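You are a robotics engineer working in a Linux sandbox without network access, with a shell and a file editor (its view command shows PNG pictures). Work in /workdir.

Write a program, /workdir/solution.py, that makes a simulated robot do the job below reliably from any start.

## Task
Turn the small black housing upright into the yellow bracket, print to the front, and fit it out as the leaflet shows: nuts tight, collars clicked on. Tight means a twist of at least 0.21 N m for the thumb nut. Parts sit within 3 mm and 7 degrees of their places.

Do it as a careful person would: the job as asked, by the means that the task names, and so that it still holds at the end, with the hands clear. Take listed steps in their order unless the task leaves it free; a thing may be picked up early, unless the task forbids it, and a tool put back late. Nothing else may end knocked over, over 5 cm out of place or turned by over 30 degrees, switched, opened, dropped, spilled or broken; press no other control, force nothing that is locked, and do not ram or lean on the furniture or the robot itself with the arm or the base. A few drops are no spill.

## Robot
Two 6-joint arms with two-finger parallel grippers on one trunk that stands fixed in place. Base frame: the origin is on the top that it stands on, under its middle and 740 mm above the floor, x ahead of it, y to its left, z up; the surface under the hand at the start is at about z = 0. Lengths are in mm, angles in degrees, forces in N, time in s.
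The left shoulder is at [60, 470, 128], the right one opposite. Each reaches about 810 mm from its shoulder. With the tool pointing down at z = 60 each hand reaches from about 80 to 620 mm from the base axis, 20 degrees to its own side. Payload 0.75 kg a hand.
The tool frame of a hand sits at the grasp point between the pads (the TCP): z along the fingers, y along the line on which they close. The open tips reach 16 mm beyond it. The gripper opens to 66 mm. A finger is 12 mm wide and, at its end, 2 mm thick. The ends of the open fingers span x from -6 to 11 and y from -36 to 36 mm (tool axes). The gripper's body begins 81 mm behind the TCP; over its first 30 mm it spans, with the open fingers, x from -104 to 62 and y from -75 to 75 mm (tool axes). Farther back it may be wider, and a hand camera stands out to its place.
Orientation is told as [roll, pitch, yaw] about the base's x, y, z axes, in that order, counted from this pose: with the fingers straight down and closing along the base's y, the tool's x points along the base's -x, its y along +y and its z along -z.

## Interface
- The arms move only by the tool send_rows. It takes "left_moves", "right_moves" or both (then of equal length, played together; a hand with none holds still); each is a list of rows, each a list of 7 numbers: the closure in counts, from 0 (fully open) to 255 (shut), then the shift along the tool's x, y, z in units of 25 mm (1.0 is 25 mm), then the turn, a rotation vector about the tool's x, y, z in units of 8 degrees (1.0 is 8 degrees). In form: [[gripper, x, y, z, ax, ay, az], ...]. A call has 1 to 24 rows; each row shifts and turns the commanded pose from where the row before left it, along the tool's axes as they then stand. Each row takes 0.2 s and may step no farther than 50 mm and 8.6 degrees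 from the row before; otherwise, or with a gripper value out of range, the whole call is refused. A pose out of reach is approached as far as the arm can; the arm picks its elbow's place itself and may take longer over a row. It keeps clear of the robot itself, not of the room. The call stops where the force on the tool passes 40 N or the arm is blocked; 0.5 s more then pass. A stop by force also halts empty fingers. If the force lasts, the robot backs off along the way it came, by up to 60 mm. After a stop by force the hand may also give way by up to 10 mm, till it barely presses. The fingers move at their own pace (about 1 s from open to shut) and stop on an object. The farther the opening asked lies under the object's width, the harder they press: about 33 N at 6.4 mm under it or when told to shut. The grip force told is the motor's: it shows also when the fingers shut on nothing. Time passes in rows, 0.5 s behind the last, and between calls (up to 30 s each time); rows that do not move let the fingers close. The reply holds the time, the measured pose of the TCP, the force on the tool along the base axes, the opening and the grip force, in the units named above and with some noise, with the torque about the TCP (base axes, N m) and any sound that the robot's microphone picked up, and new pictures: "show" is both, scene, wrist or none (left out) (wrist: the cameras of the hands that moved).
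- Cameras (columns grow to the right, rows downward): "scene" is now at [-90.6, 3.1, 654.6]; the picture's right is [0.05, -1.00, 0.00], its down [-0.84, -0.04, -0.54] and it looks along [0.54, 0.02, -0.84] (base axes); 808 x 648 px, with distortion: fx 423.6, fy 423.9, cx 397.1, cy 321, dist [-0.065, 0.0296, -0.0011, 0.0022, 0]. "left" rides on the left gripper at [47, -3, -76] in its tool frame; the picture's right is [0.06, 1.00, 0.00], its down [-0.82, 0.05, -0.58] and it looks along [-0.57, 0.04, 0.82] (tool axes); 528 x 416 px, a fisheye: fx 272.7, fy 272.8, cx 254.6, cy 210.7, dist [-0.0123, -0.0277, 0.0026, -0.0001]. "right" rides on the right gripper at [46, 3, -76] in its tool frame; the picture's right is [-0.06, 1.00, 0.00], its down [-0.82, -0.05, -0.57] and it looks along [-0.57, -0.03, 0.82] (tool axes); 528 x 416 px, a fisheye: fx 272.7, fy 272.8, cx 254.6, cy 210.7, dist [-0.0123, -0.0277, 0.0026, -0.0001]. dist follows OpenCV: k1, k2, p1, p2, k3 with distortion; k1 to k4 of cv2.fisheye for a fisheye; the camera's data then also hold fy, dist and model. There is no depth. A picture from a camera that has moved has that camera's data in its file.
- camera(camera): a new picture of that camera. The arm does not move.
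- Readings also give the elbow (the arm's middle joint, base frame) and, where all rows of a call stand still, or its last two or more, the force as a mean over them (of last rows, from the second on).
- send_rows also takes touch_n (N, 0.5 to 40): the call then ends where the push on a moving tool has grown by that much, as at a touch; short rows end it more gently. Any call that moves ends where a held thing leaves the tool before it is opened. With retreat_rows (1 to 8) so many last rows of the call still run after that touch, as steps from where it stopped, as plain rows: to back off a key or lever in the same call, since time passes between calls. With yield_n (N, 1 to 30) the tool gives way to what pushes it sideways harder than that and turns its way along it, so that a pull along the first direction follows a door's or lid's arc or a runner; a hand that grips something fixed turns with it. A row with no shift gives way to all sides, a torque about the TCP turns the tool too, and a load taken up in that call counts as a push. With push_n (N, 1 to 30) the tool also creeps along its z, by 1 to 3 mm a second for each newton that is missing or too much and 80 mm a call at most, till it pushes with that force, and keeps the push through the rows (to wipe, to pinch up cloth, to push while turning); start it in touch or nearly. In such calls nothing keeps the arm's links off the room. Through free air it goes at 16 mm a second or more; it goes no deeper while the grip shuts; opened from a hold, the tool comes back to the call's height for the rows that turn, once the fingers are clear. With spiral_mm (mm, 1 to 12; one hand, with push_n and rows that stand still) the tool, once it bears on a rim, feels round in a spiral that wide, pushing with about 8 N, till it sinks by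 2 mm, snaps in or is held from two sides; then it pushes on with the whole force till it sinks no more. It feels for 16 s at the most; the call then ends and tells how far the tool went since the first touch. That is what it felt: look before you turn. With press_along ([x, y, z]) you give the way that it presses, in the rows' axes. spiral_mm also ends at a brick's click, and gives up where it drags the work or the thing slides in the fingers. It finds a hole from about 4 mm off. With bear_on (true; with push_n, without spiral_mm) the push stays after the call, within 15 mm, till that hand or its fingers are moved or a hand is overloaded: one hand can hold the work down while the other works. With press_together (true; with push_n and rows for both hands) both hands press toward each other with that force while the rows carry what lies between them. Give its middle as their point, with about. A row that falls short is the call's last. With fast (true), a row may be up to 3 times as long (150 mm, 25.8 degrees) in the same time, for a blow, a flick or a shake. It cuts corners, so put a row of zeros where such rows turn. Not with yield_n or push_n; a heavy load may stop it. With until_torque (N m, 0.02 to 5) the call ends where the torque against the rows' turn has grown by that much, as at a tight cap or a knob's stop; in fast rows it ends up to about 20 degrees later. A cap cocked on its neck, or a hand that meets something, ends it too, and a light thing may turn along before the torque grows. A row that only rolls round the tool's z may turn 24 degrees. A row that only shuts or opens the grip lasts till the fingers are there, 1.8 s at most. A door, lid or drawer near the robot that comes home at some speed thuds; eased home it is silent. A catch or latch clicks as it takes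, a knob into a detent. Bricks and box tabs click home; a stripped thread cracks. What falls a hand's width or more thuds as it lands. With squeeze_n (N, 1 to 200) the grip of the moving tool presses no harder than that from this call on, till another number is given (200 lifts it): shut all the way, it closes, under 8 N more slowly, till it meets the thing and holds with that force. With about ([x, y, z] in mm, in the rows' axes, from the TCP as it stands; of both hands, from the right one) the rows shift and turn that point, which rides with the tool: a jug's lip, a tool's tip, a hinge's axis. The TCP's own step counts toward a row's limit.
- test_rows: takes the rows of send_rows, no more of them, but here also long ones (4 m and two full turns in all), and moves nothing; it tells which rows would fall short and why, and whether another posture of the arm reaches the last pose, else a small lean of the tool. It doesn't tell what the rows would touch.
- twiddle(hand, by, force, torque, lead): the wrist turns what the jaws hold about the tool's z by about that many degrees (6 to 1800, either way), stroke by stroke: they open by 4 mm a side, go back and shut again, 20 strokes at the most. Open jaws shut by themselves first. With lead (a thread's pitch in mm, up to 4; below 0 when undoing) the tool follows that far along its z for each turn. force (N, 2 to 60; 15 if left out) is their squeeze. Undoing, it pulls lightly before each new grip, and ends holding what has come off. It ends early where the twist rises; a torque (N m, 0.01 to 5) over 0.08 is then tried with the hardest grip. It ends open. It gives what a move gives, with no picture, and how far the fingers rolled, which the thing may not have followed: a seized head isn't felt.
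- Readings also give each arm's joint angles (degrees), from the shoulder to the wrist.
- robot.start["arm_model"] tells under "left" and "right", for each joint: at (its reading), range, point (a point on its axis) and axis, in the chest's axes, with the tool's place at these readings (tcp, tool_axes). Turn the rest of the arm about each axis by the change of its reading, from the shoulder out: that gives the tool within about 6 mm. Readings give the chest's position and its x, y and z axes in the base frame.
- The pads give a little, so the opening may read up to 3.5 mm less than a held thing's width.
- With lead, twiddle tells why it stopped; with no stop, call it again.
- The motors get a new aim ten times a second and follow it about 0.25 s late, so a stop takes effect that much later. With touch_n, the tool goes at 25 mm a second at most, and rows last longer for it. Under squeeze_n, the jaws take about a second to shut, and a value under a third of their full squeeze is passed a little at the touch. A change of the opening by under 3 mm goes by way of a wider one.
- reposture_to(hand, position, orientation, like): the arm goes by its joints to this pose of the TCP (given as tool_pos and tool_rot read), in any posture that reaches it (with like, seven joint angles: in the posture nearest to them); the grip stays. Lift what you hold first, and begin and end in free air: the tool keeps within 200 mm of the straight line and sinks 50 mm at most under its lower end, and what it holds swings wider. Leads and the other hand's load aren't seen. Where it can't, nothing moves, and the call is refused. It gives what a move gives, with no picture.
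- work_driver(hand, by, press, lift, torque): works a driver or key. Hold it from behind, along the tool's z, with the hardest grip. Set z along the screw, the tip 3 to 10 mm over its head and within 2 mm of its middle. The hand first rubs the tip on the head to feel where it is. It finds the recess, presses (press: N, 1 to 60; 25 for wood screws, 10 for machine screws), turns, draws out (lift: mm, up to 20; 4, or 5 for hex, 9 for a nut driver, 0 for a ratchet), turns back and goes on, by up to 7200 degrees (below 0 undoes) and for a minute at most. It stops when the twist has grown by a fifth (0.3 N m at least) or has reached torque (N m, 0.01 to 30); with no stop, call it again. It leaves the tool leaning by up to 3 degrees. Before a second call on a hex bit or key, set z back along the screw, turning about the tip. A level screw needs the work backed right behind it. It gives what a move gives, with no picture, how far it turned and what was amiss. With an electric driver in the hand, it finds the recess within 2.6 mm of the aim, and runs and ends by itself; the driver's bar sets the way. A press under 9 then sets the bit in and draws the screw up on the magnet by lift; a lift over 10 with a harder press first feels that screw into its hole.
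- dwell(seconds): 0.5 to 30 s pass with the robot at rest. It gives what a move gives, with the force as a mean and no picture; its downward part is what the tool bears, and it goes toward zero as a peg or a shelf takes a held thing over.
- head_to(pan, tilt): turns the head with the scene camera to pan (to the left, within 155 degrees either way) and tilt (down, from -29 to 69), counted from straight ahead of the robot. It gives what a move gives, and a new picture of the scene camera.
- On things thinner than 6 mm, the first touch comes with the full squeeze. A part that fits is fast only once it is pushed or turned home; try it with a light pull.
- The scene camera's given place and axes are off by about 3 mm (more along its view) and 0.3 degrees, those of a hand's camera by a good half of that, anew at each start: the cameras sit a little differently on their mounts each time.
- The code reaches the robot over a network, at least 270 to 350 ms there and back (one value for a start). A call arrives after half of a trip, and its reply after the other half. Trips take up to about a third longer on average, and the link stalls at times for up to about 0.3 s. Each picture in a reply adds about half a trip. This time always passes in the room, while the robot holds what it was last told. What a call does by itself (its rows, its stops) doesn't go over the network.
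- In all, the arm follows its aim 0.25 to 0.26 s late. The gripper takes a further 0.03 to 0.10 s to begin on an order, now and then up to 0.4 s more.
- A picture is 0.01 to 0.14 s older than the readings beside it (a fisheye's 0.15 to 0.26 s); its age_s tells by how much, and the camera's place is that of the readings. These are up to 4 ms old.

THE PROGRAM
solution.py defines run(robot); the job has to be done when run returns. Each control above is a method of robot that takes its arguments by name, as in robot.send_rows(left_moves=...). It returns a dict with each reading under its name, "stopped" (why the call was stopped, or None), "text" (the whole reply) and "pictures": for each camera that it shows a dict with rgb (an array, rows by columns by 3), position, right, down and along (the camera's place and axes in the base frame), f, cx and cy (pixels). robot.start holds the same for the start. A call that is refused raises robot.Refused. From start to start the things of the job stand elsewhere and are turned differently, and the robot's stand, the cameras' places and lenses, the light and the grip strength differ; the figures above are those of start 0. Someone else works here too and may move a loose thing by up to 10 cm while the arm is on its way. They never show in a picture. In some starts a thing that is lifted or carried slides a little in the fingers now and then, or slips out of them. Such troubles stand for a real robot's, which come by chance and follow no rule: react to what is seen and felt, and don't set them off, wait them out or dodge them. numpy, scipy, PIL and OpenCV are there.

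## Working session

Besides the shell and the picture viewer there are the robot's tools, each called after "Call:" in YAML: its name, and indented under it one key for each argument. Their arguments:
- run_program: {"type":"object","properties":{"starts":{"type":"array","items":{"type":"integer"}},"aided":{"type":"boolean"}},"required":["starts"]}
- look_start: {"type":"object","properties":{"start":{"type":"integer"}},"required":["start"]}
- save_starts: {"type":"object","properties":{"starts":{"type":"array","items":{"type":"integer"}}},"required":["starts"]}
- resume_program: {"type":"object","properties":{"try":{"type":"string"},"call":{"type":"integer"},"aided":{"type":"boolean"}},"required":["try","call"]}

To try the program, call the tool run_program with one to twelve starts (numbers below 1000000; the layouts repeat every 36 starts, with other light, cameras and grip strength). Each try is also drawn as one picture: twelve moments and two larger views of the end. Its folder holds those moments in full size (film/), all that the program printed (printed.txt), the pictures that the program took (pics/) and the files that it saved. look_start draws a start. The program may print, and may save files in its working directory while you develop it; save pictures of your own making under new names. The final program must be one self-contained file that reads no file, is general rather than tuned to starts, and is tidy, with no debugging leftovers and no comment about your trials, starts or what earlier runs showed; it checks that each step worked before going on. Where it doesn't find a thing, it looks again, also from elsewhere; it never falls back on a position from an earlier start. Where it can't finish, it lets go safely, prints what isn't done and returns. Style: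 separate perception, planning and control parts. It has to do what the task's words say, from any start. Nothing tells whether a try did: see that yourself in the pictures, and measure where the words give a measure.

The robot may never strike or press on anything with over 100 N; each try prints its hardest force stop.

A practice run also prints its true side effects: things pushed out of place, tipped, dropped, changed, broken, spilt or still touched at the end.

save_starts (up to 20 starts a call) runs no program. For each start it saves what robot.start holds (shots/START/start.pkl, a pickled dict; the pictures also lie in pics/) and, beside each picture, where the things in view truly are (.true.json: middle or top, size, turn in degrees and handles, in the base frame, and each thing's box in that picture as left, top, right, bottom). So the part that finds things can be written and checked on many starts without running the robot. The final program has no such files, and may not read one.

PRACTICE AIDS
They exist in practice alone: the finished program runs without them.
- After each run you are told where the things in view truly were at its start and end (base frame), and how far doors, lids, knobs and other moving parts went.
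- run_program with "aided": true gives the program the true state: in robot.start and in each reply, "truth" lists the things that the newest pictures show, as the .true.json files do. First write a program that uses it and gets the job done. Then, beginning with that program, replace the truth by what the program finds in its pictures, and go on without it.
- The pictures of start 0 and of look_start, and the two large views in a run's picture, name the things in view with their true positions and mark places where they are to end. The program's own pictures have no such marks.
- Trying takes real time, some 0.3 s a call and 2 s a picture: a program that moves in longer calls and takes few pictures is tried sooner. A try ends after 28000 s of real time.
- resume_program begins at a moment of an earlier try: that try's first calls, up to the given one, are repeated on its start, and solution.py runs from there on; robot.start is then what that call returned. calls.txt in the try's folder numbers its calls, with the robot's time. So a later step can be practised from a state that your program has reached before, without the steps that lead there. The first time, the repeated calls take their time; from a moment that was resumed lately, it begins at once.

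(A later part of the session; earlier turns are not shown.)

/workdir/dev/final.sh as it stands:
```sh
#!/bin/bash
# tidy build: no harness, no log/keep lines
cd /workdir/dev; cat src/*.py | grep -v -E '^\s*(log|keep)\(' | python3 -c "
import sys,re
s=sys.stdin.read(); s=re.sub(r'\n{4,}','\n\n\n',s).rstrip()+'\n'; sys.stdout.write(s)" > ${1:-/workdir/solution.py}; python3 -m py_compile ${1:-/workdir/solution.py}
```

```bash
sed -n 400,1000p /workdir/solution.py | cut -c1-121 | head -c 29500
```

```text
# Perception
# ======================================================================================

def tone(rgb):
    """Brightness, redness and yellowness."""
    r, g, b = np.moveaxis(np.asarray(rgb, np.float32), -1, 0)
    total = (r + g + b + 30) / 3
    return np.stack([total / 300, (r - g) / total, (0.3 * r + 0.7 * g - b) / total], -1)


PAINT = np.array(list(COLOURS.values()), float)
SHINY = [SURFACE['steel'], SURFACE['steel side'], SURFACE['brass']]


class Picture:
    """A camera picture with its lens and its pose."""

    def __init__(self, data):
        self.rgb = np.asarray(data['rgb'])
        left, _, right = np.linalg.svd(np.column_stack([data['right'], data['down'], data['along']]))
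        self.pose = pose(data['position'], left @ right)
        self.focal = np.array([data['f'], data.get('fy', data['f'])])
        self.middle = np.array([data['cx'], data['cy']])
        self.k = np.r_[data.get('dist', ()), np.zeros(5)]
        self.fisheye = data.get('model') == 'fisheye'
        self.smooth = cv2.GaussianBlur(self.rgb.astype(np.float32), (0, 0), 0.6)
        self.tone = tone(self.smooth)

    def project(self, points):
        local = carry(inverse(self.pose), points)
        if self.fisheye:
            off_axis = np.hypot(local[..., 0], local[..., 1]) + 1e-9
            angle = np.minimum(np.arctan2(off_axis, local[..., 2]), 1.5)
            return local[..., :2] * (angle * self._bulge(angle) / off_axis)[..., None] * self.focal + self.middle
        return self._distort(local[..., :2] / np.maximum(local[..., 2:], 1.0)) * self.focal + self.middle

    def _bulge(self, angle):
        return np.polyval([*self.k[3::-1], 1.0], angle ** 2)

    def _distort(self, flat):
        k1, k2, p1, p2, k3 = self.k[:5]
        x, y = flat[..., 0], flat[..., 1]
        r2 = x * x + y * y
        gain = 1 + r2 * (k1 + r2 * (k2 + r2 * k3))
        return np.stack([x * gain + 2 * p1 * x * y + p2 * (r2 + 2 * x * x),
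                         y * gain + p1 * (r2 + 2 * y * y) + 2 * p2 * x * y], -1)

    def rays(self, pixels):
        seen = (np.asarray(pixels, float) - self.middle) / self.focal
        if self.fisheye:
            radius = np.linalg.norm(seen, axis=-1, keepdims=True) + 1e-9
            angle = radius
            for _ in range(12):
                angle = np.minimum(radius / self._bulge(angle), 1.5)
            local = np.concatenate([seen / radius * np.sin(angle), np.cos(angle)], -1)
        else:
            flat = seen
            for _ in range(8):
                flat = flat + seen - self._distort(flat)
            local = unit(np.concatenate([flat, np.ones_like(flat[..., :1])], -1))
        return local @ self.pose[:3, :3].T

    def shows(self, pixels, margin=4):
        height, width = self.rgb.shape[:2]
        inside = np.all((pixels > margin) & (pixels < np.array([width, height]) - 1 - margin), -1)
        if self.fisheye:
            inside &= np.linalg.norm((pixels - self.middle) / self.focal, axis=-1) < 0.92
        return inside

    @staticmethod
    def sample(image, pixels):
        grid = np.asarray(pixels, np.float32)
        return cv2.remap(image, grid[..., 0], grid[..., 1], cv2.INTER_LINEAR, borderMode=cv2.BORDER_REPLICATE)


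def surfaces_met(eye, rays, bodies):
    """The surface that each ray meets first, and the index of its body (-1 for the table)."""
    depth = np.full(len(rays), np.inf)
    surface = np.full(len(rays), SURFACE['table'])
    owner = np.full(len(rays), -1)
    for number, (shape, frame) in enumerate(bodies):
        origin, local = carry(inverse(frame), eye), rays @ frame[:3, :3]
        for solid in shape.solids:
            index, distance, met = solid.cast(origin, local)
            nearer = distance < depth[index]
            index = index[nearer]
            depth[index], surface[index], owner[index] = distance[nearer], met[nearer], number
    return surface, owner


@dataclass
class Outline:
    """Edge points that should be visible, with their picture normals and the change of tone across them."""
    points: np.ndarray
    normals: np.ndarray
    change: np.ndarray  # direction in which the tone changes across the edge
    gauge: np.ndarray   # weights of red, green and blue that measure this change, 1 when in full
    shiny: np.ndarray   # whether one side is metal, which may be the brighter or the darker
    body: np.ndarray


def visible_outline(picture, bodies, others, clear=3.0):
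    """The edges of `bodies` that part two different surfaces, as far as no other body hides them."""
    points = np.vstack([carry(frame, shape.points) for shape, frame in bodies])
    tangents = np.vstack([shape.tangents @ frame[:3, :3].T for shape, frame in bodies])
    body = np.concatenate([np.full(len(shape.points), n) for n, (shape, _) in enumerate(bodies)])
    pixels = picture.project(points)
    along = picture.project(points + 0.5 * tangents) - pixels
    normals = unit(along) @ np.array([[0.0, 1.0], [-1.0, 0.0]])
    eye, everything = picture.pose[:3, 3], list(bodies) + list(others)

    def probe(index, offsets):
        spots = pixels[index] + np.multiply.outer(offsets, normals[index])
        surface, owner = surfaces_met(eye, picture.rays(spots.reshape(-1, 2)), everything)
        return surface.reshape(len(offsets), -1), owner.reshape(len(offsets), -1)

    keep = np.flatnonzero(picture.shows(pixels) & (np.linalg.norm(along, axis=1) > 0.05))
    close, owner = probe(keep, [-0.03, 0.03])
    parts = (close[0] != close[1]) & np.any(owner == body[keep], 0)
    keep, close = keep[parts], close[:, parts]
    wide, _ = probe(keep, [-1.2, 1.2, -clear, clear])
    plain = np.all(wide[:2] == close, 0)
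    plain &= np.all(wide != SURFACE['finger'], 0) | np.any(close == SURFACE['finger'], 0) & (clear == 0)
    keep, close = keep[plain], close[:, plain]
    change = tone(PAINT[close[1]]) - tone(PAINT[close[0]])
    shiny = np.isin(close, SHINY).any(0) & (np.abs(change[:, 0]) < 0.2)
    change[shiny, 0] = 0.12
    middle = PAINT[close].mean(0)
    gauge = np.einsum('nkc,nc->nk', tone(middle[:, None] + np.eye(3)) - tone(middle)[:, None], unit(change))
    gauge /= np.linalg.norm(change, axis=1, keepdims=True) + 0.1
    return Outline(points[keep], normals[keep], unit(change), gauge, shiny, body[keep])


def edge_strength(picture, outline, spots, span, pick=slice(None)):
    """How much the picture changes at `spots` (point, trial, 2) in the way that each edge should; 1 is in full."""
    def across(image, distance):
        step = distance * outline.normals[pick, None, :]
        return picture.sample(image, spots + step) - picture.sample(image, spots - step)

    shiny = outline.shiny[pick]
    amount = np.einsum('ntc,nc->nt', across(picture.smooth, span), outline.gauge[pick])
    seen = across(picture.tone, max(span, 1.6))
    darker = np.minimum(across(picture.tone[..., 0], span), 0) * shiny[:, None]
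    amount -= 1800 * darker * outline.gauge[pick].mean(1, keepdims=True).clip(0)
    seen[shiny, :, 0] = np.abs(seen[shiny, :, 0])
    agreement = np.einsum('ntc,nc->nt', unit(seen), outline.change[pick])
    return np.maximum(amount, 0) * np.clip(2.5 * agreement - 0.75, 0, 1)


def best_shift(picture, outline, reach):
    """The shift of the whole outline, in pixels, that lays it best on the picture's edges."""
    pick = np.linspace(0, len(outline.points) - 1, min(len(outline.points), 160)).astype(int)
    steps = np.arange(-reach, reach + 0.1, 2.0 if reach > 12 else 1.0)
    shifts = np.stack(np.meshgrid(steps, steps), -1).reshape(-1, 2)
    strength = edge_strength(picture, outline, picture.project(outline.points[pick])[:, None, :] + shifts, 2.5, pick)
    score = (strength / (strength + 0.3)).mean(0)
    return shifts[np.argmax(score * (1 - 0.15 * (shifts ** 2).sum(1) / reach ** 2))]


def nearest_edges(picture, pixels, outline, reach):
    """For each outline point, the offset of its edge along the normal and that edge's weight."""
    offsets = np.arange(-reach - 0.5, reach + 0.6, 0.5)
    spots = pixels[:, None, :] + offsets[:, None] * outline.normals[:, None, :]
    strength = edge_strength(picture, outline, spots, 0.9)
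    before, here, after = strength[:, :-2], strength[:, 1:-1], strength[:, 2:]
    quality = ((here >= before) & (here > after)) * here ** 2 / (here ** 2 + 0.1 ** 2)
    best = np.argmax(quality * np.abs(here) ** 0.4 * np.exp(-0.4 * (offsets[1:-1] / reach) ** 2), 1)
    row = np.arange(len(best))
    before, here, after = before[row, best], here[row, best], after[row, best]
    fine = 0.25 * (after - before) / np.maximum(2 * here - before - after, 1e-6)
    return offsets[1:-1][best] + np.clip(fine, -0.25, 0.25), quality[row, best]


@dataclass
class Fit:
    motion: np.ndarray       # takes the bodies from where they were thought to be to where they are seen
    score: float             # share of the expected edges that the picture shows
    count: int               # number of expected edge points
    information: np.ndarray  # what the edges tell of the shift and turn about the pivot
    evidence: np.ndarray     # the information times the shift and turn that the edges alone would give
    step: np.ndarray         # the motion as a shift and a turn about the pivot


def fit_edges(picture, bodies, others, pivot, spread, search=0, reaches=(6, 4, 2.5, 2), clear=3.0, depth_doubt=0.0,
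              start=np.zeros(6)):
    """Moves the bodies, as one, onto their edges in the picture.

    `spread` is the prior uncertainty (deviations or a covariance) of the shift and turn about `pivot`,
    `search` how many pixels off the bodies may be at first, and `depth_doubt` how well at best their
    apparent size tells their distance.
    """
    pivot = np.asarray(pivot, float)
    sight = np.r_[depth_doubt * unit(pivot - picture.pose[:3, 3]), 0, 0, 0]
    spread = np.asarray(spread, float)
    prior = np.linalg.inv(spread if spread.ndim == 2 else np.diag(spread ** 2))
    step, information, score, count = start, np.zeros((6, 6)), 0.0, 0
    rough = max(shape.rough for shape, _ in bodies)

    def pixels_and_slopes(points):
        here = picture.project(carry(nudge(step, pivot), points))
        return here, np.stack([(picture.project(carry(nudge(step + 0.01 * axis, pivot), points)) - here) / 0.01
                               for axis in np.eye(6)], -1)

    for reach in ([None] if search else []) + list(reaches):
        motion = nudge(step, pivot)
        outline = visible_outline(picture, [(shape, motion @ frame) for shape, frame in bodies], others, clear)
        count = len(outline.points)
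        if count < 10:
            return Fit(motion, 0.0, count, np.zeros((6, 6)), np.zeros(6), step)
        points = carry(inverse(motion), outline.points)
        pixels, slopes = pixels_and_slopes(points)
        if reach is None:
            slopes = slopes.reshape(-1, 6)
            wanted = np.tile(best_shift(picture, outline, search), count)
            step = step + np.linalg.solve(slopes.T @ slopes / count + prior, slopes.T @ wanted / count)
            continue
        offsets, quality = nearest_edges(picture, pixels, outline, reach)
        slopes = np.einsum('nc,ncp->np', outline.normals, slopes)
        change = np.zeros(6)
        for width in np.geomspace(reach, max(0.6, reach / 5), 6):
            weights = quality / (1 + ((offsets - slopes @ change) / width) ** 2) ** 2
            weights *= min(1.0, 100 / count) / max(0.5, width) ** 2
            information = slopes.T @ (weights[:, None] * slopes)
            change = np.linalg.solve(information + prior, slopes.T @ (weights * offsets) - prior @ step)
        step = step + change
        near = np.abs(offsets - slopes @ change) < 1.2 + rough * np.linalg.norm(slopes[:, :3], axis=1)
        score = float(np.mean(np.minimum(1, 2 * quality) * near))
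    soften = np.linalg.inv(np.eye(6) + information @ np.outer(sight, sight))
    information, evidence = soften @ information, soften @ (information + prior) @ step
    step = np.linalg.solve(information + prior, evidence)
    return Fit(nudge(step, pivot), score, count, information, evidence, step)


def fit_resting(picture, thing, others, search):
    """Fits a thing that rests on the table; its height is left a little free, for the camera's is not sure."""
    spread = [1 + search / 4, 1 + search / 4, 1.5, 0.3, 0.3, 0.01 if thing.spins_freely else 3.0]
    return fit_edges(picture, [thing.body], others, thing.middle, spread, search,
                     depth_doubt=1.5 * thing.kind.depth_doubt)


def fit_held(picture, kind, in_hand, others):
    """The pose in the hand of a thing that may have slid down or turned about the fingers' line, and its score."""
    axes = np.kron(np.eye(2), picture.tool[:3, :3])
    loose = [4, 1.5, 6, 2, 6, 2] if kind.swing else [2, 0.4, 3, 0.7, 6, 0.7]
    snug, turned = (axes @ np.diag(spread) ** 2 @ axes.T for spread in ([0.8, 0.3, 0.7, 0.5, 1.5, 0.5], loose))
    slid = snug + np.diag([0, 0, 2.5, 0, 0, 0]) ** 2
    farthest = max(16, kind.height - kind.grip[2] - 6)
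    trials = [(0.0, 0, 0, snug)] + [(0.03 + 0.004 * slide, slide, 0, slid) for slide in np.arange(3, farthest, 4)]
    trials += [(0.1 + 0.004 * slide + 0.002 * abs(angle), slide, angle, turned) for slide in np.arange(0, farthest, 8)
               for angle in sorted(np.linspace(-88, 88, 17), key=abs) if kind.swing or abs(angle) < 50]
    best = (-np.inf, in_hand, 0.0)
    for oddness, slide, angle, doubt in trials:
        if best[0] > (0.82 if doubt is not turned else 0.6 if slide < 16 else 0.4):
            break
        start = shifted(picture.tool @ nudge(np.r_[0, 0, 0, 0, angle, 0], TIP / 2) @ in_hand, -slide * UP)
        fit = fit_edges(picture, [(kind.shape, start)], others, carry(picture.tool, TIP / 2), doubt,
                        search=4 + 4 * loose[0] if doubt is turned else 5, depth_doubt=kind.depth_doubt)
        strain = np.sqrt(fit.step @ np.linalg.solve(doubt, fit.step))
        if (merit := fit.score - oddness - 0.04 * max(0, strain - 1)) > best[0]:
            best = merit, inverse(picture.tool) @ fit.motion @ start, fit.score
    return best[1:]


def fit_fingers(picture, opening, doubt):
    """Fits the open fingers in a picture whose pose is given in the tool frame."""
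    fingers, best = [(finger_shape(opening), pose())], None
    starts = itertools.product((0, -3, 3), repeat=3) if doubt[1, 1] > 1 else [(0, 0, 0)]
    for start in sorted(starts, key=np.linalg.norm):
        fit = fit_edges(picture, fingers, [], TIP, doubt, clear=0, start=np.r_[start, 0, 0, 0])
        best = fit if best is None or fit.score > best.score else best
        if best.score > 0.75:
            break
    return best


def correct_scene_camera(picture, shoulders):
    """Corrects the scene camera's pose by the arms' foot plates in its picture."""
    plates, rest = (foot_plates(shoulders), pose()), (robot_shape(shoulders), pose([0, 0, -0.1]))
    fit = fit_edges(picture, [plates], [rest], picture.pose[:3, 3], [3, 3, 5, 0.3, 0.3, 0.3], search=8)
    if fit.score > 0.5:
        picture.pose = inverse(fit.motion) @ picture.pose


def fit_seat(picture, base, seat, others):
    """Fits the part of a thing around a point at which another is to go in or on."""
    return fit_edges(picture, [(base.kind.shape.around(seat, 38), base.pose)], others, carry(base.pose, seat),
                     [1.5, 1.5, 0.3, 0.1, 0.1, 0.01 if base.spins_freely else 0.7], search=6, reaches=(3, 2.5, 2))


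def ramp(values, low, high):
    return np.clip((values - low) / (high - low), 0, 1)


class TopView:
    """A picture laid onto the table's plane, in which each thing shows as its shadow from the camera.

    Colours are judged against the table's own, which takes out the light and the shade.
    """
    CELL = 1.5
    CORNER, SIZE = np.array([-150.0, -600.0]), np.array([650, 800])

    def __init__(self, picture, fixed, disproved=()):
        self.picture, self.eye, self.disproved = picture, picture.pose[:3, 3], disproved
        places = self.CORNER + self.CELL * np.moveaxis(np.indices(self.SIZE), 0, -1)
        pixels = picture.project(np.dstack([places, np.zeros(self.SIZE)]))
        steep = np.linalg.norm(places - self.eye[:2], axis=-1) < 3 * self.eye[2]
        self.free = np.float32(picture.shows(pixels) & steep)
        for body in fixed:
            self.cover(body)
        rgb = picture.sample(picture.smooth, pixels)
        bare = (self.free > 0) & (np.abs(places - [200, 0]) < [320, 440]).all(-1)
        self.table = np.median(rgb[bare] if bare.any() else rgb.reshape(-1, 3), 0)
        self.colours = self.classify(rgb)
        self.colours['paper'] = cv2.morphologyEx(self.colours['white'], cv2.MORPH_CLOSE, np.ones((41, 41)))

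    def classify(self, rgb):
        """For each colour, how surely the samples have it."""
        r, g, b = np.moveaxis(np.log((rgb + 8) / (self.table + 8)), -1, 0)
        light, red, blue = (r + g + b) / 3, r - g, b - (r + g) / 2
        orange, green = ramp(red + 0.15 * blue, 0.15, 0.3), ramp(-red, 0.25, 0.45)
        grey = ramp(blue, 0.05, 0.12) * (1 - green)
        return {'orange': orange, 'green': green, 'grey': grey,
                'yellow': ramp(-blue, 0.25, 0.45) * (1 - orange),
                'white': grey * ramp(light, -0.05, 0.1),
                'black': np.maximum(ramp(-light, 0.6, 0.85) * (1 - green), orange)}

    def far_edge(self):
        """The x at which the table ends."""
        bare = self.free * (np.max(list(self.colours.values()), 0) < 0.5)
        rows = np.flatnonzero(bare.sum(1) > 0.12 * self.free.sum(1) - 5)
        return self.CORNER[0] + self.CELL * max(np.split(rows, np.flatnonzero(np.diff(rows) > 8) + 1), key=len)[-1]

    def shadow(self, body):
        """The outlines of a body's solids, as far as they are below the camera, in cells."""
        (shape, frame), ceiling = body, 0.92 * self.eye[2]
        for solid in shape.solids:
            corners = carry(frame, solid.corners)
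            below, above = corners[corners[:, 2] < ceiling], corners[corners[:, 2] >= ceiling, None]
            cuts = below + (above - below) * (ceiling - below[:, 2:]) / (above - below)[..., 2:]
            corners = np.vstack([below, *cuts]) - self.eye
            if len(corners):
                on_table = self.eye[:2] - corners[:, :2] * self.eye[2] / corners[:, 2:]
                yield ((on_table - self.CORNER) / self.CELL)[:, ::-1]

    @staticmethod
    def paint(image, outlines, value, margin=0):
        for outline in outlines:
            hull = cv2.convexHull(np.int32(outline * 16))
            cv2.fillConvexPoly(image, hull, value, cv2.LINE_8, 4)
            if margin:
                cv2.polylines(image, [hull], True, value, 2 * margin, cv2.LINE_8, 4)

    def cover(self, body, margin=3):
        """Leaves what a body hides out of the search."""
        self.paint(self.free, self.shadow(body), 0, margin)

    def shows(self, points):
        cells = np.clip((points[:, :2] - self.CORNER) / self.CELL, 0, self.SIZE - 1).astype(int)
        return self.free[cells[:, 0], cells[:, 1]] > 0

    def visible_share(self, thing):
        inside = np.zeros_like(self.free)
        self.paint(inside, self.shadow(thing.body), 1)
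        return (inside * self.free).sum() / max(inside.sum(), 1)

    @staticmethod
    def _window(image, corner, size):
        shift = np.float32([[1, 0, -corner[0]], [0, 1, -corner[1]]])
        return cv2.warpAffine(image, shift, tuple(size), flags=cv2.INTER_NEAREST)

    def match(self, thing, reach):
        """Shifts a thing by up to `reach` onto a patch of its colour. Returns how well the two agree, and the thing."""
        if not (outlines := list(self.shadow((thing.kind.face or thing.kind.shape, thing.pose)))):
            return 0.0, thing
        corners = np.clip(np.vstack(outlines), -40, self.SIZE[::-1] + 40)
        rim, reach = int(np.clip(0.15 * np.ptp(corners, axis=0).min(), 4, 10)), int(reach / self.CELL)
        low = np.floor(corners.min(0)).astype(int) - rim
        size = np.ceil(corners.max(0)).astype(int) + rim - low
        inside = np.zeros(size[::-1], np.float32)
        self.paint(inside, [outline - low for outline in outlines], 1)
        around = cv2.dilate(inside, np.ones((2 * rim + 1,) * 2)) - inside
        free = self._window(self.free, low - reach, size + 2 * reach)
        colour = self._window(self.colours[thing.kind.colour], low - reach, size + 2 * reach) * free
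        common = cv2.matchTemplate(colour, inside, cv2.TM_CCORR)
        union = (cv2.matchTemplate(0.25 + 0.75 * free, inside, cv2.TM_CCORR)
                 + cv2.matchTemplate(colour + 0.12 * (1 - free), around, cv2.TM_CCORR))
        score = common / (union + 1)
        best = np.unravel_index(np.argmax(score), score.shape)
        shift = (np.array(best) - reach) * self.CELL * max(0.2, 1 - thing.middle[2] / self.eye[2])
        return float(score[best]), Thing(thing.kind, shifted(thing.pose, [*shift, 0]))

    def settle(self, thing, reach, turns=(0,)):
        """The place and turn near a thing's that match best, found first roughly and then finely."""
        for angles in (turns, (0, -3, 3, -6, 6), (0, -1.5, 1.5)):
            trials = [self.match(thing.turned(angle), reach) for angle in ((0,) if thing.spins_freely else angles)]
            score, thing = max(trials, key=lambda trial: trial[0])
            reach = 6 + thing.kind.radius / 8
        if thing.kind is CLAMP:
            thing = min(thing, thing.turned(180), key=self._light_at_hole)
        return score, thing

    def _light_at_hole(self, clamp):
        points = carry(clamp.pose, [(x, y, CLAMP.height) for x, y in arc(CLAMP_HOLE, 0, 2.5, count=8)])
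        return self.picture.sample(self.picture.smooth, self.picture.project(points)[None]).mean()

    def patches(self, colour, radius):
        """Middle and half the extent of each patch of a colour that suits a thing's radius, the largest first."""
        mask = cv2.morphologyEx(np.uint8(self.colours[colour] * self.free > 0.5), cv2.MORPH_OPEN, np.ones((3, 3)))
        _, _, stats, middles = cv2.connectedComponentsWithStats(mask)
        extents, areas = self.CELL * stats[:, 2:4].max(1) / 2, self.CELL ** 2 * stats[:, 4]
        whole = (stats[:, :2] > 0).all(1) & (stats[:, :2] + stats[:, 2:4] < self.SIZE[::-1]).all(1)
        return [(tuple(self.CORNER + self.CELL * middles[n, ::-1]), extents[n]) for n in 1 + np.argsort(-areas[1:])
                if (whole[n] or colour == 'paper') and areas[n] > 0.7 * radius ** 2 and extents[n] < 50 + 3 * radius]

    def explain(self, kinds, place, extent):
        """The thing that best explains a patch, and its score.

        A part is more likely standing, as it was laid out. The housing casts the same shadow in several poses,
        so its edges count too.
        """
        options = []
        for kind in kinds:
            for rest in (rest for rest in kind.rests if rest != HEAD_DOWN):
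                height = Thing(kind, kind.resting(rest)).middle[2]
                under = place + (self.eye[:2] - place) * height / max(self.eye[2], 2 * height)
                turns = range(-45, 46, 15) if kind in (BRACKET, LEAFLET) else range(0, 360, 15)
                trials = [self.settle(Thing(kind, kind.resting(rest, under)), 8 + 0.6 * extent, turns)]
                if kind is HOUSING:
                    trials.append(self.settle(trials[0][1].turned(180), 30, range(-30, 31, 15)))
                for score, thing in trials:
                    score -= (0.15 if kind.height < 25 else 0.05) * (kind.round and rest != STANDING)
                    score -= 0.25 * sum(thing.resembles(other) for other in self.disproved)
                    edges = fit_resting(self.picture, thing, [], 4).score if kind is HOUSING and score > 0.55 else 0.0
                    options.append((score + 0.6 * edges, score, thing))
        return max(options, key=lambda option: option[0])[1:]

    def find(self, wanted, known=()):
        """At most the things that `wanted` lists by their kinds, all of one colour. Known things are tried first."""
        wanted, found, trials = list(wanted), [], {}

        def accept(options, least):
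            for score, thing in sorted(options, key=lambda option: -option[0]):
                if score > least and thing.kind in wanted:
                    wanted.remove(thing.kind)
                    found.append(thing)
                    self.cover(thing.body, margin=2)

        accept([self.settle(thing, 10) for thing in known], 0.65)
        while wanted:
            patches = self.patches(wanted[0].colour, min(kind.radius for kind in wanted))
            place, extent = next((patch for patch in patches if patch[0] not in trials), (None, 0))
            if place is None:
                break
            score, thing = trials[place] = self.explain(set(wanted), place, extent)
            if score > 0.6:
                self.cover(thing.body, margin=2)
            if score > 0.8 and len(wanted) == 1:
                break
        accept(trials.values(), 0.55)
        return found


def find_bracket(view):
    for bracket in view.find([BRACKET]):
        fit = fit_edges(view.picture, [bracket.body], [], bracket.pose[:3, 3], [10, 10, 0.01, 0.01, 0.01, 3],
                        reaches=(4, 3, 2, 1.5))
        return Thing(BRACKET, fit.motion @ bracket.pose)
    return None


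def silhouettes(picture, thing, others, rests):
    """The poses near a thing's, resting as it does or in the other ways, that suit a patch of its colour best."""
    kind, view = thing.kind, TopView(picture, others)
    trials = [view.settle(thing, 40, range(-45, 46, 15))]
    middle = trials[0][1].middle
    trials += [view.settle(Thing(kind, kind.resting(rest, middle)), 20, range(0, 360, 15)) for rest in rests]
    return [guess for score, guess in trials if score > max(0.5, max(trial[0] for trial in trials) - 0.15)]


def ring_on_top(picture, thing):
    """By what share a ring is darker on the top of an upright part, where that should be plain."""
    if not thing.kind.plain or thing.pose[2, 2] < 0.9:
        return 0.0
    rings = [[(x, y, thing.kind.height) for x, y in arc(0, 0, radius)] for radius in np.linspace(*thing.kind.plain, 10)]
    light = picture.sample(picture.smooth, picture.project(carry(thing.pose, rings))).sum(-1) + 1
    return np.median(1 - light.min(0) / np.median(light, 0))


def by_edges(picture, guesses, others, search, least):
    """The guess at a resting thing whose edges show best, fitted to them; None if no score is over `least`."""
    options = [(least, None)]
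    for guess in guesses:
        fit = fit_resting(picture, guess, others, search)
        thing = Thing(guess.kind, fit.motion @ guess.pose)
        options.append((fit.score - 10 * max(0, ring_on_top(picture, thing) - 0.06), thing))
    return max(options, key=lambda option: option[0])[1]


def locate(picture, thing, others, any_rest):
    """Where a hand's picture shows a thing that was thought to rest near a pose, or None.

    Its colour tells roughly where it is, its edges tell exactly, and also which way up if that is in doubt.
    Where the light tints it like the table, the edges have to do alone.
    """
    rests = thing.kind.rests
    if thing.kind is HOUSING:
        return by_edges(picture, [thing], others, 18, 0.4)
    return (by_edges(picture, silhouettes(picture, thing, others, rests * any_rest), others, 5, 0.25)
            or by_edges(picture, [thing], others, 24, 0.42)
            or by_edges(picture, silhouettes(picture, thing, others, rests), others, 5, 0.42))


def shows_in_bore(picture, kind, mouth):
    """Whether the spring or the slider is seen down in a tower."""
    def colours(radii):
        points = [mouth + [x, y, 0] for radius in radii for x, y in arc(0, 0, radius)]
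        return picture.sample(picture.smooth, picture.project(points)[None])[0] + 8

    inside, rim = colours(np.arange(2, 10, 1.5)), np.median(colours((13, 14)), 0)
    if kind is SPRING:
        return np.percentile(inside[:, 1] / inside[:, 0], 85) > 1.25 * rim[1] / rim[0]
    return np.percentile(inside.min(1), 95) > 1.5 * rim.min()


def find_in_place(picture, thing, others):
    """A fitted part as a picture shows it, or None if it is not where it belongs."""
    spread = [1.5, 1.5, 1, 0.7, 0.7, 0.01 if thing.spins_freely else 1.5]
    fit = fit_edges(picture, [thing.body], others, thing.middle, spread, search=5, depth_doubt=thing.kind.depth_doubt)
    seated = fit.score > 0.35 and np.linalg.norm(fit.step[:3]) < 4.5 and np.linalg.norm(fit.step[3:]) < 6
    return Thing(thing.kind, shifted(thing.pose, fit.step[:3] * [1, 1, 0])) if seated else None


class PoseError:
    """Kalman filter for how far a tool truly lies from its reading.

    The error is linear in offsets, scale errors and sag of the joints, an offset of the whole arm and one of
    the tool; the rest is a local term that fades with the distance from the last observation.
    """
    SPREAD = np.array([0.8, 0.8, 1.0, 2.0, 2.0, 2.0,     # offsets of the joints
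                       0.5, 0.5, 0.5, 0.5, 0.5, 0.5,     # their scale errors
                       0.2, 0.4, 0.3, 0.6,               # their sag
                       3.0, 3.0, 2.0,                    # offset of the arm
                       1.0, 1.0, 1.0, 0.5, 0.5, 0.5,     # offset of the tool
                       0.7, 0.7, 0.7, 0.15, 0.15, 0.15])  # local term
    USUAL_JOINTS = np.array([60.0, 20.0, 70.0, 0.0, 80.0, 0.0])

    def __init__(self, linkage):
  
```

Call:
run_program:
  starts: [300,301,302,303,304,305,306,307,308,309,310,311]
  aided: false

```text
start 300: the program ran to its end; ended at 1293 s after 687 calls; force stops 0; side effects: none; picture: runs/041_start300/film.png
truly, at the start (base frame, mm): small black housing middle [86.0, 288.0, 19.0], turned -99.0 degrees; green spring middle [227.0, 342.0, 23.0], turned 32.0 degrees; white slider middle [330.0, 149.0, 7.0], turned 129.0 degrees; toe clamp middle [232.0, -418.0, 6.0], turned -35.0 degrees; grey hose spout middle [337.0, 250.0, 25.0], turned -2.0 degrees; toe clamp middle [322.0, 90.0, 6.0], turned -155.0 degrees; grey hose spout middle [183.0, -152.0, 25.0], turned -91.0 degrees; thumb nut middle [130.0, -210.0, 8.0], turned -70.0 degrees; orange collar middle [380.0, -176.0, 10.0], turned -107.0 degrees; thumb nut middle [60.0, -243.0, 8.0], turned -113.0 degrees; orange collar middle [292.0, -291.0, 10.0], turned -107.0 degrees; leaflet middle [501.0, 90.0, 133.0], turned -86.0 degrees
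truly, at the end (base frame, mm): small black housing middle [155.0, 50.0, 99.0], turned -90.0 degrees; green spring middle [154.0, 80.0, 135.0], turned -15.0 degrees; white slider middle [155.0, 79.0, 164.0], turned 97.0 degrees; toe clamp middle [154.0, 137.0, 66.0], turned 90.0 degrees; grey hose spout middle [155.0, 19.0, 142.0], turned -33.0 degrees; toe clamp middle [155.0, -38.0, 66.0], turned -90.0 degrees; grey hose spout middle [155.0, 80.0, 197.0], turned 117.0 degrees; thumb nut middle [155.0, 155.0, 80.0], turned -132.0 degrees; orange collar middle [155.0, 20.0, 129.0], turned -78.0 degrees; thumb nut middle [155.0, -55.0, 80.0], turned -146.0 degrees; orange collar middle [155.0, 80.0, 184.0], turned 101.0 degrees
Could not fit the right toe clamp: the toe clamp has slipped out of the fingers.
Could not fit the left thumb nut: the thumb nut has slipped out of the fingers.
The cable guide is assembled.

start 301: the program ran to its end; ended at 1450 s after 701 calls; force stops 0; side effects: none; picture: runs/041_start301/film.png
truly, at the start (base frame, mm): small black housing middle [219.0, 319.0, 19.0], turned -107.0 degrees; green spring middle [431.0, 191.0, 23.0], turned 48.0 degrees; white slider middle [154.0, 98.0, 7.0], turned 0.0 degrees; toe clamp middle [315.0, -375.0, 6.0], turned -100.0 degrees; grey hose spout middle [115.0, -289.0, 25.0], turned -6.0 degrees; toe clamp middle [154.0, -139.0, 6.0], turned 151.0 degrees; grey hose spout middle [114.0, -47.0, 25.0], turned 8.0 degrees; thumb nut middle [198.0, -221.0, 8.0], turned -53.0 degrees; orange collar middle [425.0, -101.0, 10.0], turned 50.0 degrees; thumb nut middle [275.0, -168.0, 8.0], turned -62.0 degrees; orange collar middle [454.0, -258.0, 10.0], turned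 150.0 degrees; leaflet middle [617.0, 44.0, 133.0], turned -102.0 degrees
truly, at the end (base frame, mm): small black housing middle [305.0, 50.0, 99.0], turned -90.0 degrees; toe clamp middle [304.0, 137.0, 66.0], turned 90.0 degrees; grey hose spout middle [306.0, 81.0, 197.0], turned -173.0 degrees; toe clamp middle [305.0, -36.0, 66.0], turned -90.0 degrees; grey hose spout middle [306.0, 20.0, 142.0], turned -20.0 degrees; thumb nut middle [305.0, -55.0, 80.0], turned -69.0 degrees; orange collar middle [305.0, 20.0, 129.0], turned 66.0 degrees; thumb nut middle [305.0, 155.0, 80.0], turned -34.0 degrees; orange collar middle [306.0, 80.0, 184.0], turned -98.0 degrees
Could not fit the spring: the spring has slipped out of the fingers.
Could not put the collar down: the collar has slipped out of the fingers.
Could not fit the tall collar: there is no clear route.
The cable guide is assembled.

start 302: the program ran to its end; ended at 1325 s after 659 calls; force stops 0; side effects: none; picture: runs/041_start302/film.png
truly, at the start (base frame, mm): small black housing middle [201.0, 311.0, 19.0], turned -98.0 degrees; green spring middle [21.0, 116.0, 23.0], turned 12.0 degrees; white slider middle [11.0, 164.0, 7.0], turned 21.0 degrees; toe clamp middle [313.0, -202.0, 6.0], turned -30.0 degrees; grey hose spout middle [54.0, -228.0, 25.0], turned 95.0 degrees; toe clamp middle [324.0, -26.0, 6.0], turned -116.0 degrees; grey hose spout middle [307.0, -120.0, 25.0], turned -19.0 degrees; thumb nut middle [-21.0, -239.0, 8.0], turned -80.0 degrees; orange collar middle [211.0, -177.0, 10.0], turned -137.0 degrees; thumb nut middle [146.0, -192.0, 8.0], turned -129.0 degrees; orange collar middle [164.0, -310.0, 10.0], turned -146.0 degrees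; leaflet middle [470.0, 84.0, 133.0], turned -89.0 degrees
truly, at the end (base frame, mm): small black housing middle [156.0, 50.0, 99.0], turned -90.0 degrees; green spring middle [157.0, 79.0, 135.0], turned 10.0 degrees; white slider middle [156.0, 79.0, 164.0], turned 56.0 degrees; toe clamp middle [155.0, 137.0, 66.0], turned 90.0 degrees; grey hose spout middle [156.0, 19.0, 142.0], turned 82.0 degrees; toe clamp middle [154.0, -36.0, 66.0], turned -90.0 degrees; grey hose spout middle [156.0, 79.0, 197.0], turned 178.0 degrees; thumb nut middle [155.0, -55.0, 80.0], turned 171.0 degrees; orange collar middle [156.0, 20.0, 129.0], turned -122.0 degrees; thumb nut middle [155.0, 155.0, 80.0], turned -159.0 degrees; orange collar middle [156.0, 80.0, 184.0], turned 34.0 degrees
The cable guide is assembled.

start 303: the program ran to its end; ended at 1550 s after 812 calls; force stops 0; side effects: none; picture: runs/041_start303/film.png
truly, at the start (base frame, mm): small black housing middle [272.0, 285.0, 19.0], turned -90.0 degrees; green spring middle [157.0, 164.0, 23.0], turned 162.0 degrees; white slider middle [429.0, 313.0, 7.0], turned 47.0 degrees; toe clamp middle [346.0, -54.0, 6.0], turned -101.0 degrees; grey hose spout middle [429.0, 228.0, 25.0], turned 8.0 degrees; toe clamp middle [210.0, -383.0, 6.0], turned 167.0 degrees; grey hose spout middle [374.0, 159.0, 25.0], turned -156.0 degrees; thumb nut middle [102.0, -218.0, 8.0], turned -54.0 degrees; orange collar middle [378.0, -195.0, 10.0], turned -97.0 degrees; thumb nut middle [251.0, -267.0, 8.0], turned -161.0 degrees; orange collar middle [435.0, -293.0, 10.0], turned -155.0 degrees; leaflet middle [607.0, 76.0, 133.0], turned -94.0 degrees
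truly, at the end (base frame, mm): small black housing middle [254.0, 50.0, 99.0], turned -90.0 degrees; toe clamp middle [254.0, -36.0, 66.0], turned -90.0 degrees; grey hose spout middle [254.0, 80.0, 197.0], turned -22.0 degrees; toe clamp middle [254.0, 137.0, 66.0], turned 90.0 degrees; grey hose spout middle [254.0, 20.0, 142.0], turned -171.0 degrees; thumb nut middle [255.0, 155.0, 80.0], turned -69.0 degrees; orange collar middle [254.0, 20.0, 129.0], turned -68.0 degrees; thumb nut middle [255.0, -55.0, 80.0], turned -162.0 degrees; orange collar middle [254.0, 80.0, 184.0], turned -6.0 degrees
Could not fit the housing: the housing has slipped out of the fingers.
Could not fit the left toe clamp: the toe clamp has slipped out of the fingers.
The cable guide is assembled.

start 304: the program ran to its end; ended at 1202 s after 624 calls; force stops 0; side effects: none; picture: runs/041_start304/film.png
truly, at the start (base frame, mm): small black housing middle [133.0, 251.0, 19.0], turned -101.0 degrees; green spring middle [162.0, 50.0, 23.0], turned -166.0 degrees; white slider middle [408.0, 268.0, 7.0], turned 146.0 degrees; toe clamp middle [318.0, -200.0, 6.0], turned -71.0 degrees; grey hose spout middle [295.0, -447.0, 25.0], turned 9.0 degrees; toe clamp middle [136.0, -356.0, 6.0], turned -88.0 degrees; grey hose spout middle [378.0, -63.0, 25.0], turned 119.0 degrees; thumb nut middle [82.0, -193.0, 8.0], turned -84.0 degrees; orange collar middle [466.0, -204.0, 10.0], turned -125.0 degrees; thumb nut middle [170.0, -276.0, 8.0], turned -54.0 degrees; orange collar middle [226.0, -399.0, 10.0], turned -121.0 degrees; leaflet middle [570.0, 87.0, 133.0], turned -83.0 degrees
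truly, at the end (base frame, mm): small black housing middle [255.0, 1.0, 99.0], turned -90.0 degrees; white slider middle [256.0, 31.0, 164.0], turned 117.0 degrees; toe clamp middle [255.0, -87.0, 66.0], turned -90.0 degrees; grey hose spout middle [256.0, -29.0, 142.0], turned 85.0 degrees; toe clamp middle [255.0, 87.0, 66.0], turned 91.0 degrees; grey hose spout middle [255.0, 30.0, 197.0], turned -2.0 degrees; thumb nut middle [255.0, 105.0, 80.0], turned 179.0 degrees; orange collar middle [255.0, -29.0, 129.0], turned -96.0 degrees; thumb nut middle [255.0, -105.0, 80.0], turned -71.0 degrees; orange collar middle [256.0, 31.0, 184.0], turned 134.0 degrees
The cable guide is assembled.

start 305: the program ran to its end; ended at 1304 s after 683 calls; force stops 0; side effects: none; picture: runs/041_start305/film.png
truly, at the start (base frame, mm): small black housing middle [324.0, 314.0, 19.0], turned -91.0 degrees; green spring middle [377.0, 178.0, 23.0], turned -86.0 degrees; white slider middle [75.0, 153.0, 7.0], turned 175.0 degrees; toe clamp middle [449.0, -260.0, 6.0], turned 82.0 degrees; grey hose spout middle [245.0, -123.0, 25.0], turned 179.0 degrees; toe clamp middle [352.0, -74.0, 6.0], turned 77.0 degrees; grey hose spout middle [106.0, -256.0, 25.0], turned 148.0 degrees; thumb nut middle [148.0, -175.0, 8.0], turned 0.0 degrees; orange collar middle [482.0, -142.0, 10.0], turned -95.0 degrees; thumb nut middle [285.0, -180.0, 8.0], turned -62.0 degrees; orange collar middle [373.0, -234.0, 10.0], turned -120.0 degrees; leaflet middle [605.0, 123.0, 133.0], turned -91.0 degrees
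truly, at the end (base frame, mm): small black housing middle [255.0, 100.0, 99.0], turned -90.0 degrees; toe clamp middle [256.0, 14.0, 66.0], turned -90.0 degrees; grey hose spout middle [255.0, 70.0, 142.0], turned 45.0 degrees; toe clamp middle [255.0, 187.0, 66.0], turned 90.0 degrees; grey hose spout middle [255.0, 131.0, 197.0], turned -44.0 degrees; thumb nut middle [255.0, -5.0, 80.0], turned -48.0 degrees; orange collar middle [255.0, 130.0, 184.0], turned -51.0 degrees; thumb nut middle [255.0, 205.0, 80.0], turned -83.0 degrees; orange collar middle [255.0, 70.0, 129.0], turned 136.0 degrees
The cable guide is assembled.

start 306: the program ran to its end; ended at 1210 s after 627 calls; force stops 0; side effects: none; picture: runs/041_start306/film.png
truly, at the start (base frame, mm): small black housing middle [189.0, 315.0, 19.0], turned -81.0 degrees; green spring middle [411.0, 307.0, 23.0], turned -66.0 degrees; white slider middle [274.0, 497.0, 7.0], turned 126.0 degrees; toe clamp middle [10.0, -207.0, 6.0], turned -160.0 degrees; grey hose spout middle [424.0, 178.0, 25.0], turned -7.0 degrees; toe clamp middle [350.0, -69.0, 6.0], turned 61.0 degrees; grey hose spout middle [319.0, -340.0, 25.0], turned 145.0 degrees; thumb nut middle [131.0, -281.0, 8.0], turned -69.0 degrees; orange collar middle [456.0, -110.0, 10.0], turned -89.0 degrees; thumb nut middle [271.0, -208.0, 8.0], turned -18.0 degrees; orange collar middle [436.0, -264.0, 10.0], turned -57.0 degrees; leaflet middle [610.0, 120.0, 133.0], turned -88.0 degrees
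truly, at the end (base frame, mm): small black housing middle [255.0, 49.0, 99.0], turned -90.0 degrees; green spring middle [256.0, 79.0, 135.0], turned -93.0 degrees; white slider middle [255.0, 80.0, 164.0], turned 69.0 degrees; toe clamp middle [256.0, 137.0, 66.0], turned 90.0 degrees; grey hose spout middle [255.0, 19.0, 142.0], turned -23.0 degrees; toe clamp middle [255.0, -37.0, 66.0], turned -90.0 degrees; grey hose spout middle [255.0, 79.0, 197.0], turned 42.0 degrees; thumb nut middle [255.0, -55.0, 80.0], turned -101.0 degrees; orange collar middle [255.0, 79.0, 184.0], turned -163.0 degrees; thumb nut middle [255.0, 155.0, 80.0], turned 19.0 degrees; orange collar middle [255.0, 19.0, 129.0], turned -12.0 degrees
The cable guide is assembled.

start 307: the program ran to its end; ended at 1368 s after 733 calls; force stops 0; side effects: none; picture: runs/041_start307/film.png
truly, at the start (base frame, mm): small black housing middle [188.0, 259.0, 19.0], turned -99.0 degrees; green spring middle [261.0, -9.0, 23.0], turned 144.0 degrees; white slider middle [40.0, 297.0, 7.0], turned -120.0 degrees; toe clamp middle [353.0, -248.0, 6.0], turned 56.0 degrees; grey hose spout middle [223.0, -477.0, 25.0], turned 58.0 degrees; toe clamp middle [342.0, -365.0, 6.0], turned 110.0 degrees; grey hose spout middle [147.0, -243.0, 25.0], turned 2.0 degrees; thumb nut middle [10.0, -301.0, 8.0], turned -112.0 degrees; orange collar middle [119.0, -311.0, 10.0], turned -68.0 degrees; thumb nut middle [190.0, -292.0, 8.0], turned -90.0 degrees; orange collar middle [276.0, -307.0, 10.0], turned -70.0 degrees
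truly, at the end (base frame, mm): small black housing middle [155.0, 1.0, 99.0], turned -90.0 degrees; green spring middle [155.0, 31.0, 135.0], turned 132.0 degrees; white slider middle [155.0, 30.0, 164.0], turned 146.0 degrees; toe clamp middle [154.0, 87.0, 66.0], turned 90.0 degrees; grey hose spout middle [155.0, -30.0, 142.0], turned 133.0 degrees; toe clamp middle [155.0, -87.0, 66.0], turned -91.0 degrees; grey hose spout middle [155.0, 30.0, 197.0], turned 0.0 degrees; thumb nut middle [155.0, 105.0, 80.0], turned -127.0 degrees; orange collar middle [155.0, 31.0, 184.0], turned 82.0 degrees; thumb nut middle [155.0, -105.0, 80.0], turned -124.0 degrees; orange collar middle [155.0, -29.0, 129.0], turned -55.0 degrees
Could not fit the right thumb nut: the thumb nut has slipped out of the fingers.
The cable guide is assembled.

start 308: the program ran to its end; ended at 1394 s after 707 calls; force stops 0; side effects: none; picture: runs/041_start308/film.png
truly, at the start (base frame, mm): small black housing middle [276.0, 219.0, 19.0], turned -95.0 degrees; green spring middle [294.0, 332.0, 23.0], turned -61.0 degrees; white slider middle [172.0, 354.0, 7.0], turned 159.0 degrees; toe clamp middle [167.0, -333.0, 6.0], turned 96.0 degrees; grey hose spout middle [38.0, -86.0, 25.0], turned 147.0 degrees; toe clamp middle [356.0, -35.0, 6.0], turned 125.0 degrees; grey hose spout middle [277.0, -235.0, 25.0], turned 11.0 degrees; thumb nut middle [198.0, -199.0, 8.0], turned -112.0 degrees; orange collar middle [344.0, -281.0, 10.0], turned -121.0 degrees; thumb nut middle [221.0, -363.0, 8.0], turned 116.0 degrees; orange collar middle [428.0, -375.0, 10.0], turned -69.0 degrees; leaflet middle [607.0, -10.0, 133.0], turned -94.0 degrees
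truly, at the end (base frame, mm): small black housing middle [255.0, -1.0, 99.0], turned -90.0 degrees; toe clamp middle [254.0, -87.0, 66.0], turned -90.0 degrees; grey hose spout middle [256.0, -31.0, 142.0], turned 134.0 degrees; toe clamp middle [255.0, 87.0, 66.0], turned 91.0 degrees; grey hose spout middle [255.0, 29.0, 197.0], turned 112.0 degrees; thumb nut middle [255.0, 105.0, 80.0], turned -113.0 degrees; orange collar middle [255.0, 29.0, 184.0], turned 59.0 degrees; thumb nut middle [255.0, -105.0, 80.0], turned 123.0 degrees; orange collar middle [256.0, -31.0, 129.0], turned -23.0 degrees
Could not fit the slider: the slider has slipped out of the fingers.
Could not fit the short spout: the hose spout has slipped out of the fingers.
The cable guide is assembled.

start 309: the program ran to its end; ended at 1182 s after 620 calls; force stops 0; side effects: none; picture: runs/041_start309/film.png
truly, at the start (base frame, mm): small black housing middle [158.0, 146.0, 19.0], turned -59.0 degrees; green spring middle [-18.0, 257.0, 23.0], turned -25.0 degrees; white slider middle [340.0, 292.0, 7.0], turned 31.0 degrees; toe clamp middle [411.0, -80.0, 6.0], turned -150.0 degrees; grey hose spout middle [387.0, 154.0, 25.0], turned 22.0 degrees; toe clamp middle [233.0, -256.0, 6.0], turned 154.0 degrees; grey hose spout middle [148.0, -33.0, 25.0], turned -39.0 degrees; thumb nut middle [52.0, -348.0, 8.0], turned -123.0 degrees; orange collar middle [311.0, -275.0, 10.0], turned -107.0 degrees; thumb nut middle [233.0, -335.0, 8.0], turned -82.0 degrees; orange collar middle [466.0, -311.0, 10.0], turned -84.0 degrees; leaflet middle [576.0, 25.0, 133.0], turned -92.0 degrees
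truly, at the end (base frame, mm): small black housing middle [255.0, -50.0, 99.0], turned -90.0 degrees; toe clamp middle [255.0, -137.0, 66.0], turned -90.0 degrees; grey hose spout middle [255.0, -20.0, 197.0], turned -8.0 degrees; toe clamp middle [255.0, 37.0, 66.0], turned 90.0 degrees; grey hose spout middle [255.0, -80.0, 142.0], turned -25.0 degrees; thumb nut middle [255.0, 55.0, 80.0], turned -75.0 degrees; orange collar middle [255.0, -20.0, 184.0], turned -80.0 degrees; thumb nut middle [255.0, -155.0, 80.0], turned -85.0 degrees; orange collar middle [255.0, -80.0, 129.0], turned -37.0 degrees
Could not fit the left thumb nut: the arm was stopped on its way.
Could not fit the slider: it is not seen in its place.
The cable guide is assembled.

start 310: the program ran to its end; ended at 1236 s after 651 calls; force stops 0; side effects: none; picture: runs/041_start310/film.png
truly, at the start (base frame, mm): small black housing middle [300.0, 302.0, 19.0], turned -88.0 degrees; green spring middle [463.0, 429.0, 23.0], turned -107.0 degrees; white slider middle [103.0, 277.0, 7.0], turned -39.0 degrees; toe clamp middle [441.0, -154.0, 6.0], turned 17.0 degrees; grey hose spout middle [272.0, -140.0, 25.0], turned 114.0 degrees; toe clamp middle [431.0, 91.0, 6.0], turned -100.0 degrees; grey hose spout middle [202.0, -243.0, 25.0], turned 16.0 degrees; thumb nut middle [133.0, -240.0, 8.0], turned -108.0 degrees; orange collar middle [288.0, -234.0, 10.0], turned -120.0 degrees; thumb nut middle [316.0, -319.0, 8.0], turned -163.0 degrees; orange collar middle [386.0, -225.0, 10.0], turned 59.0 degrees; leaflet middle [645.0, -76.0, 133.0], turned -85.0 degrees
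truly, at the end (base frame, mm): small black housing middle [305.0, 50.0, 99.0], turned -91.0 degrees; green spring middle [305.0, 80.0, 135.0], turned -160.0 degrees; white slider middle [305.0, 80.0, 164.0], turned -24.0 degrees; toe clamp middle [305.0, -38.0, 66.0], turned -90.0 degrees; grey hose spout middle [306.0, 80.0, 197.0], turned 26.0 degrees; toe clamp middle [305.0, 137.0, 66.0], turned 91.0 degrees; grey hose spout middle [305.0, 19.0, 142.0], turned 17.0 degrees; thumb nut middle [305.0, 155.0, 80.0], turned -99.0 degrees; orange collar middle [305.0, 20.0, 129.0], turned -104.0 degrees; thumb nut middle [305.0, -55.0, 80.0], turned -166.0 degrees; orange collar middle [305.0, 80.0, 184.0], turned -61.0 degrees
Could not fit the housing: the housing has slipped out of the fingers.
Could not tighten the right thumb nut: the fingers are not round it.
The cable guide is assembled.

start 311: the program ran to its end; ended at 1317 s after 660 calls; force stops 0; side effects: none; picture: runs/041_start311/film.png
truly, at the start (base frame, mm): small black housing middle [299.0, 312.0, 19.0], turned -92.0 degrees; green spring middle [413.0, 75.0, 23.0], turned 151.0 degrees; white slider middle [133.0, 211.0, 7.0], turned 81.0 degrees; toe clamp middle [375.0, -397.0, 6.0], turned -107.0 degrees; grey hose spout middle [578.0, -208.0, 25.0], turned -35.0 degrees; toe clamp middle [404.0, -150.0, 6.0], turned -54.0 degrees; grey hose spout middle [264.0, -379.0, 25.0], turned -174.0 degrees; thumb nut middle [177.0, -199.0, 8.0], turned -68.0 degrees; orange collar middle [298.0, -290.0, 10.0], turned -76.0 degrees; thumb nut middle [264.0, -210.0, 8.0], turned 167.0 degrees; orange collar middle [410.0, -241.0, 10.0], turned -116.0 degrees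; leaflet middle [638.0, 57.0, 133.0], turned -87.0 degrees
truly, at the end (base frame, mm): small black housing middle [305.0, 51.0, 99.0], turned -90.0 degrees; green spring middle [305.0, 80.0, 135.0], turned 130.0 degrees; white slider middle [306.0, 81.0, 164.0], turned 98.0 degrees; toe clamp middle [306.0, 137.0, 66.0], turned 90.0 degrees; grey hose spout middle [306.0, 81.0, 197.0], turned -37.0 degrees; toe clamp middle [305.0, -38.0, 66.0], turned -89.0 degrees; grey hose spout middle [305.0, 20.0, 142.0], turned -142.0 degrees; thumb nut middle [305.0, -55.0, 80.0], turned -88.0 degrees; orange collar middle [305.0, 81.0, 184.0], turned 119.0 degrees; thumb nut middle [305.0, 155.0, 80.0], turned -153.0 degrees; orange collar middle [305.0, 21.0, 129.0], turned -85.0 degrees
Could not fit the left toe clamp: the toe clamp is not where it was.
The cable guide is assembled.
```

```bash
cd /workdir && ./dev/final.sh /tmp/f.py && cmp /tmp/f.py solution.py && echo same; ls runs/041_start309 runs/041_start309/film; ls runs/041_start309/pics | wc -l; ls runs/041_start309/pics | tail -12; head -c 1500 runs/041_start309/calls.txt; echo; tail -n 5 runs/041_start309/calls.txt | cut -c1-400; cat runs/041_start309/printed.txt
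```

```text
same
runs/041_start309:
calls.txt
film
film.png
pics
printed.txt
solution.py

runs/041_start309/film:
00_0s.png
01_44s.png
02_94s.png
03_162s.png
04_229s.png
05_348s.png
06_476s.png
07_685s.png
08_798s.png
09_928s.png
10_1009s.png
11_1182s.png
190
628_right.json
628_right.png
630_scene.json
630_scene.png
633_right.json
633_right.png
643_right.json
643_right.png
647_right.json
647_right.png
663_right.json
663_right.png
1 0.3 s camera
2 10.8 s send_rows
3 14.4 s send_rows
4 14.7 s camera
5 15.4 s camera
6 27.4 s send_rows
7 28.6 s send_rows
8 28.9 s camera
9 32.7 s send_rows
10 33.8 s send_rows
11 34.1 s camera
12 38.4 s send_rows
13 39.6 s send_rows
14 39.9 s camera
15 43.7 s send_rows
16 44.7 s send_rows
17 45.2 s camera
18 50.4 s send_rows
19 54.5 s send_rows
20 55.5 s send_rows
21 55.7 s camera
22 59.4 s send_rows
23 60.4 s send_rows
24 60.7 s camera
25 65.2 s send_rows
26 66.2 s send_rows
27 66.5 s camera
28 69.8 s send_rows
29 70.8 s send_rows
30 71.1 s camera
31 75.3 s send_rows
32 75.6 s camera
33 94.2 s send_rows
34 95.2 s send_rows
35 95.5 s camera
36 97.3 s send_rows
37 98.5 s send_rows
38 99.7 s send_rows
39 100.7 s send_rows
40 102.5 s send_rows
41 105.8 s send_rows
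42 106.8 s send_rows
43 107.1 s camera
44 120.4 s send_rows
45 122.2 s send_rows
46 123.6 s send_rows
47 123.9 s camera
48 127.2 s send_rows
49 128.4 s send_rows
50 134.0 s send_rows
51 135.2 s send_rows
52 136.4 s send_rows
53 138.6 s send_rows
54 144.5 s send_rows
55 145.7 s send_rows
56 149.9 s send_rows
57 150.9 s send_rows
58 151.1 s camera
59 153.0 s send_rows
60 154.2 s send_rows
61 155.4 s send_rows
62 156.4 s send_rows
63 158.3 s send_rows
64 159.9 s send_rows
65 161.1 s send_rows
66 161.4 s camera
67 166.8 s send_rows
68 168.1 s send_rows
69 168.4 s camera
70 172.3 s send_rows
71 173.5 s send_rows
72 174.7 s send_rows
73 175.0 s camera
74 178.8 s send_rows
75 180.0 s send_rows
76 181.2 s send_rows
77 182.4 
616 1173.2 s send_rows
617 1173.5 s camera
618 1175.0 s send_rows
619 1176.8 s send_rows
620 1181.5 s send_rows
Could not fit the left thumb nut: the arm was stopped on its way.
Could not fit the slider: it is not seen in its place.
The cable guide is assembled.
```

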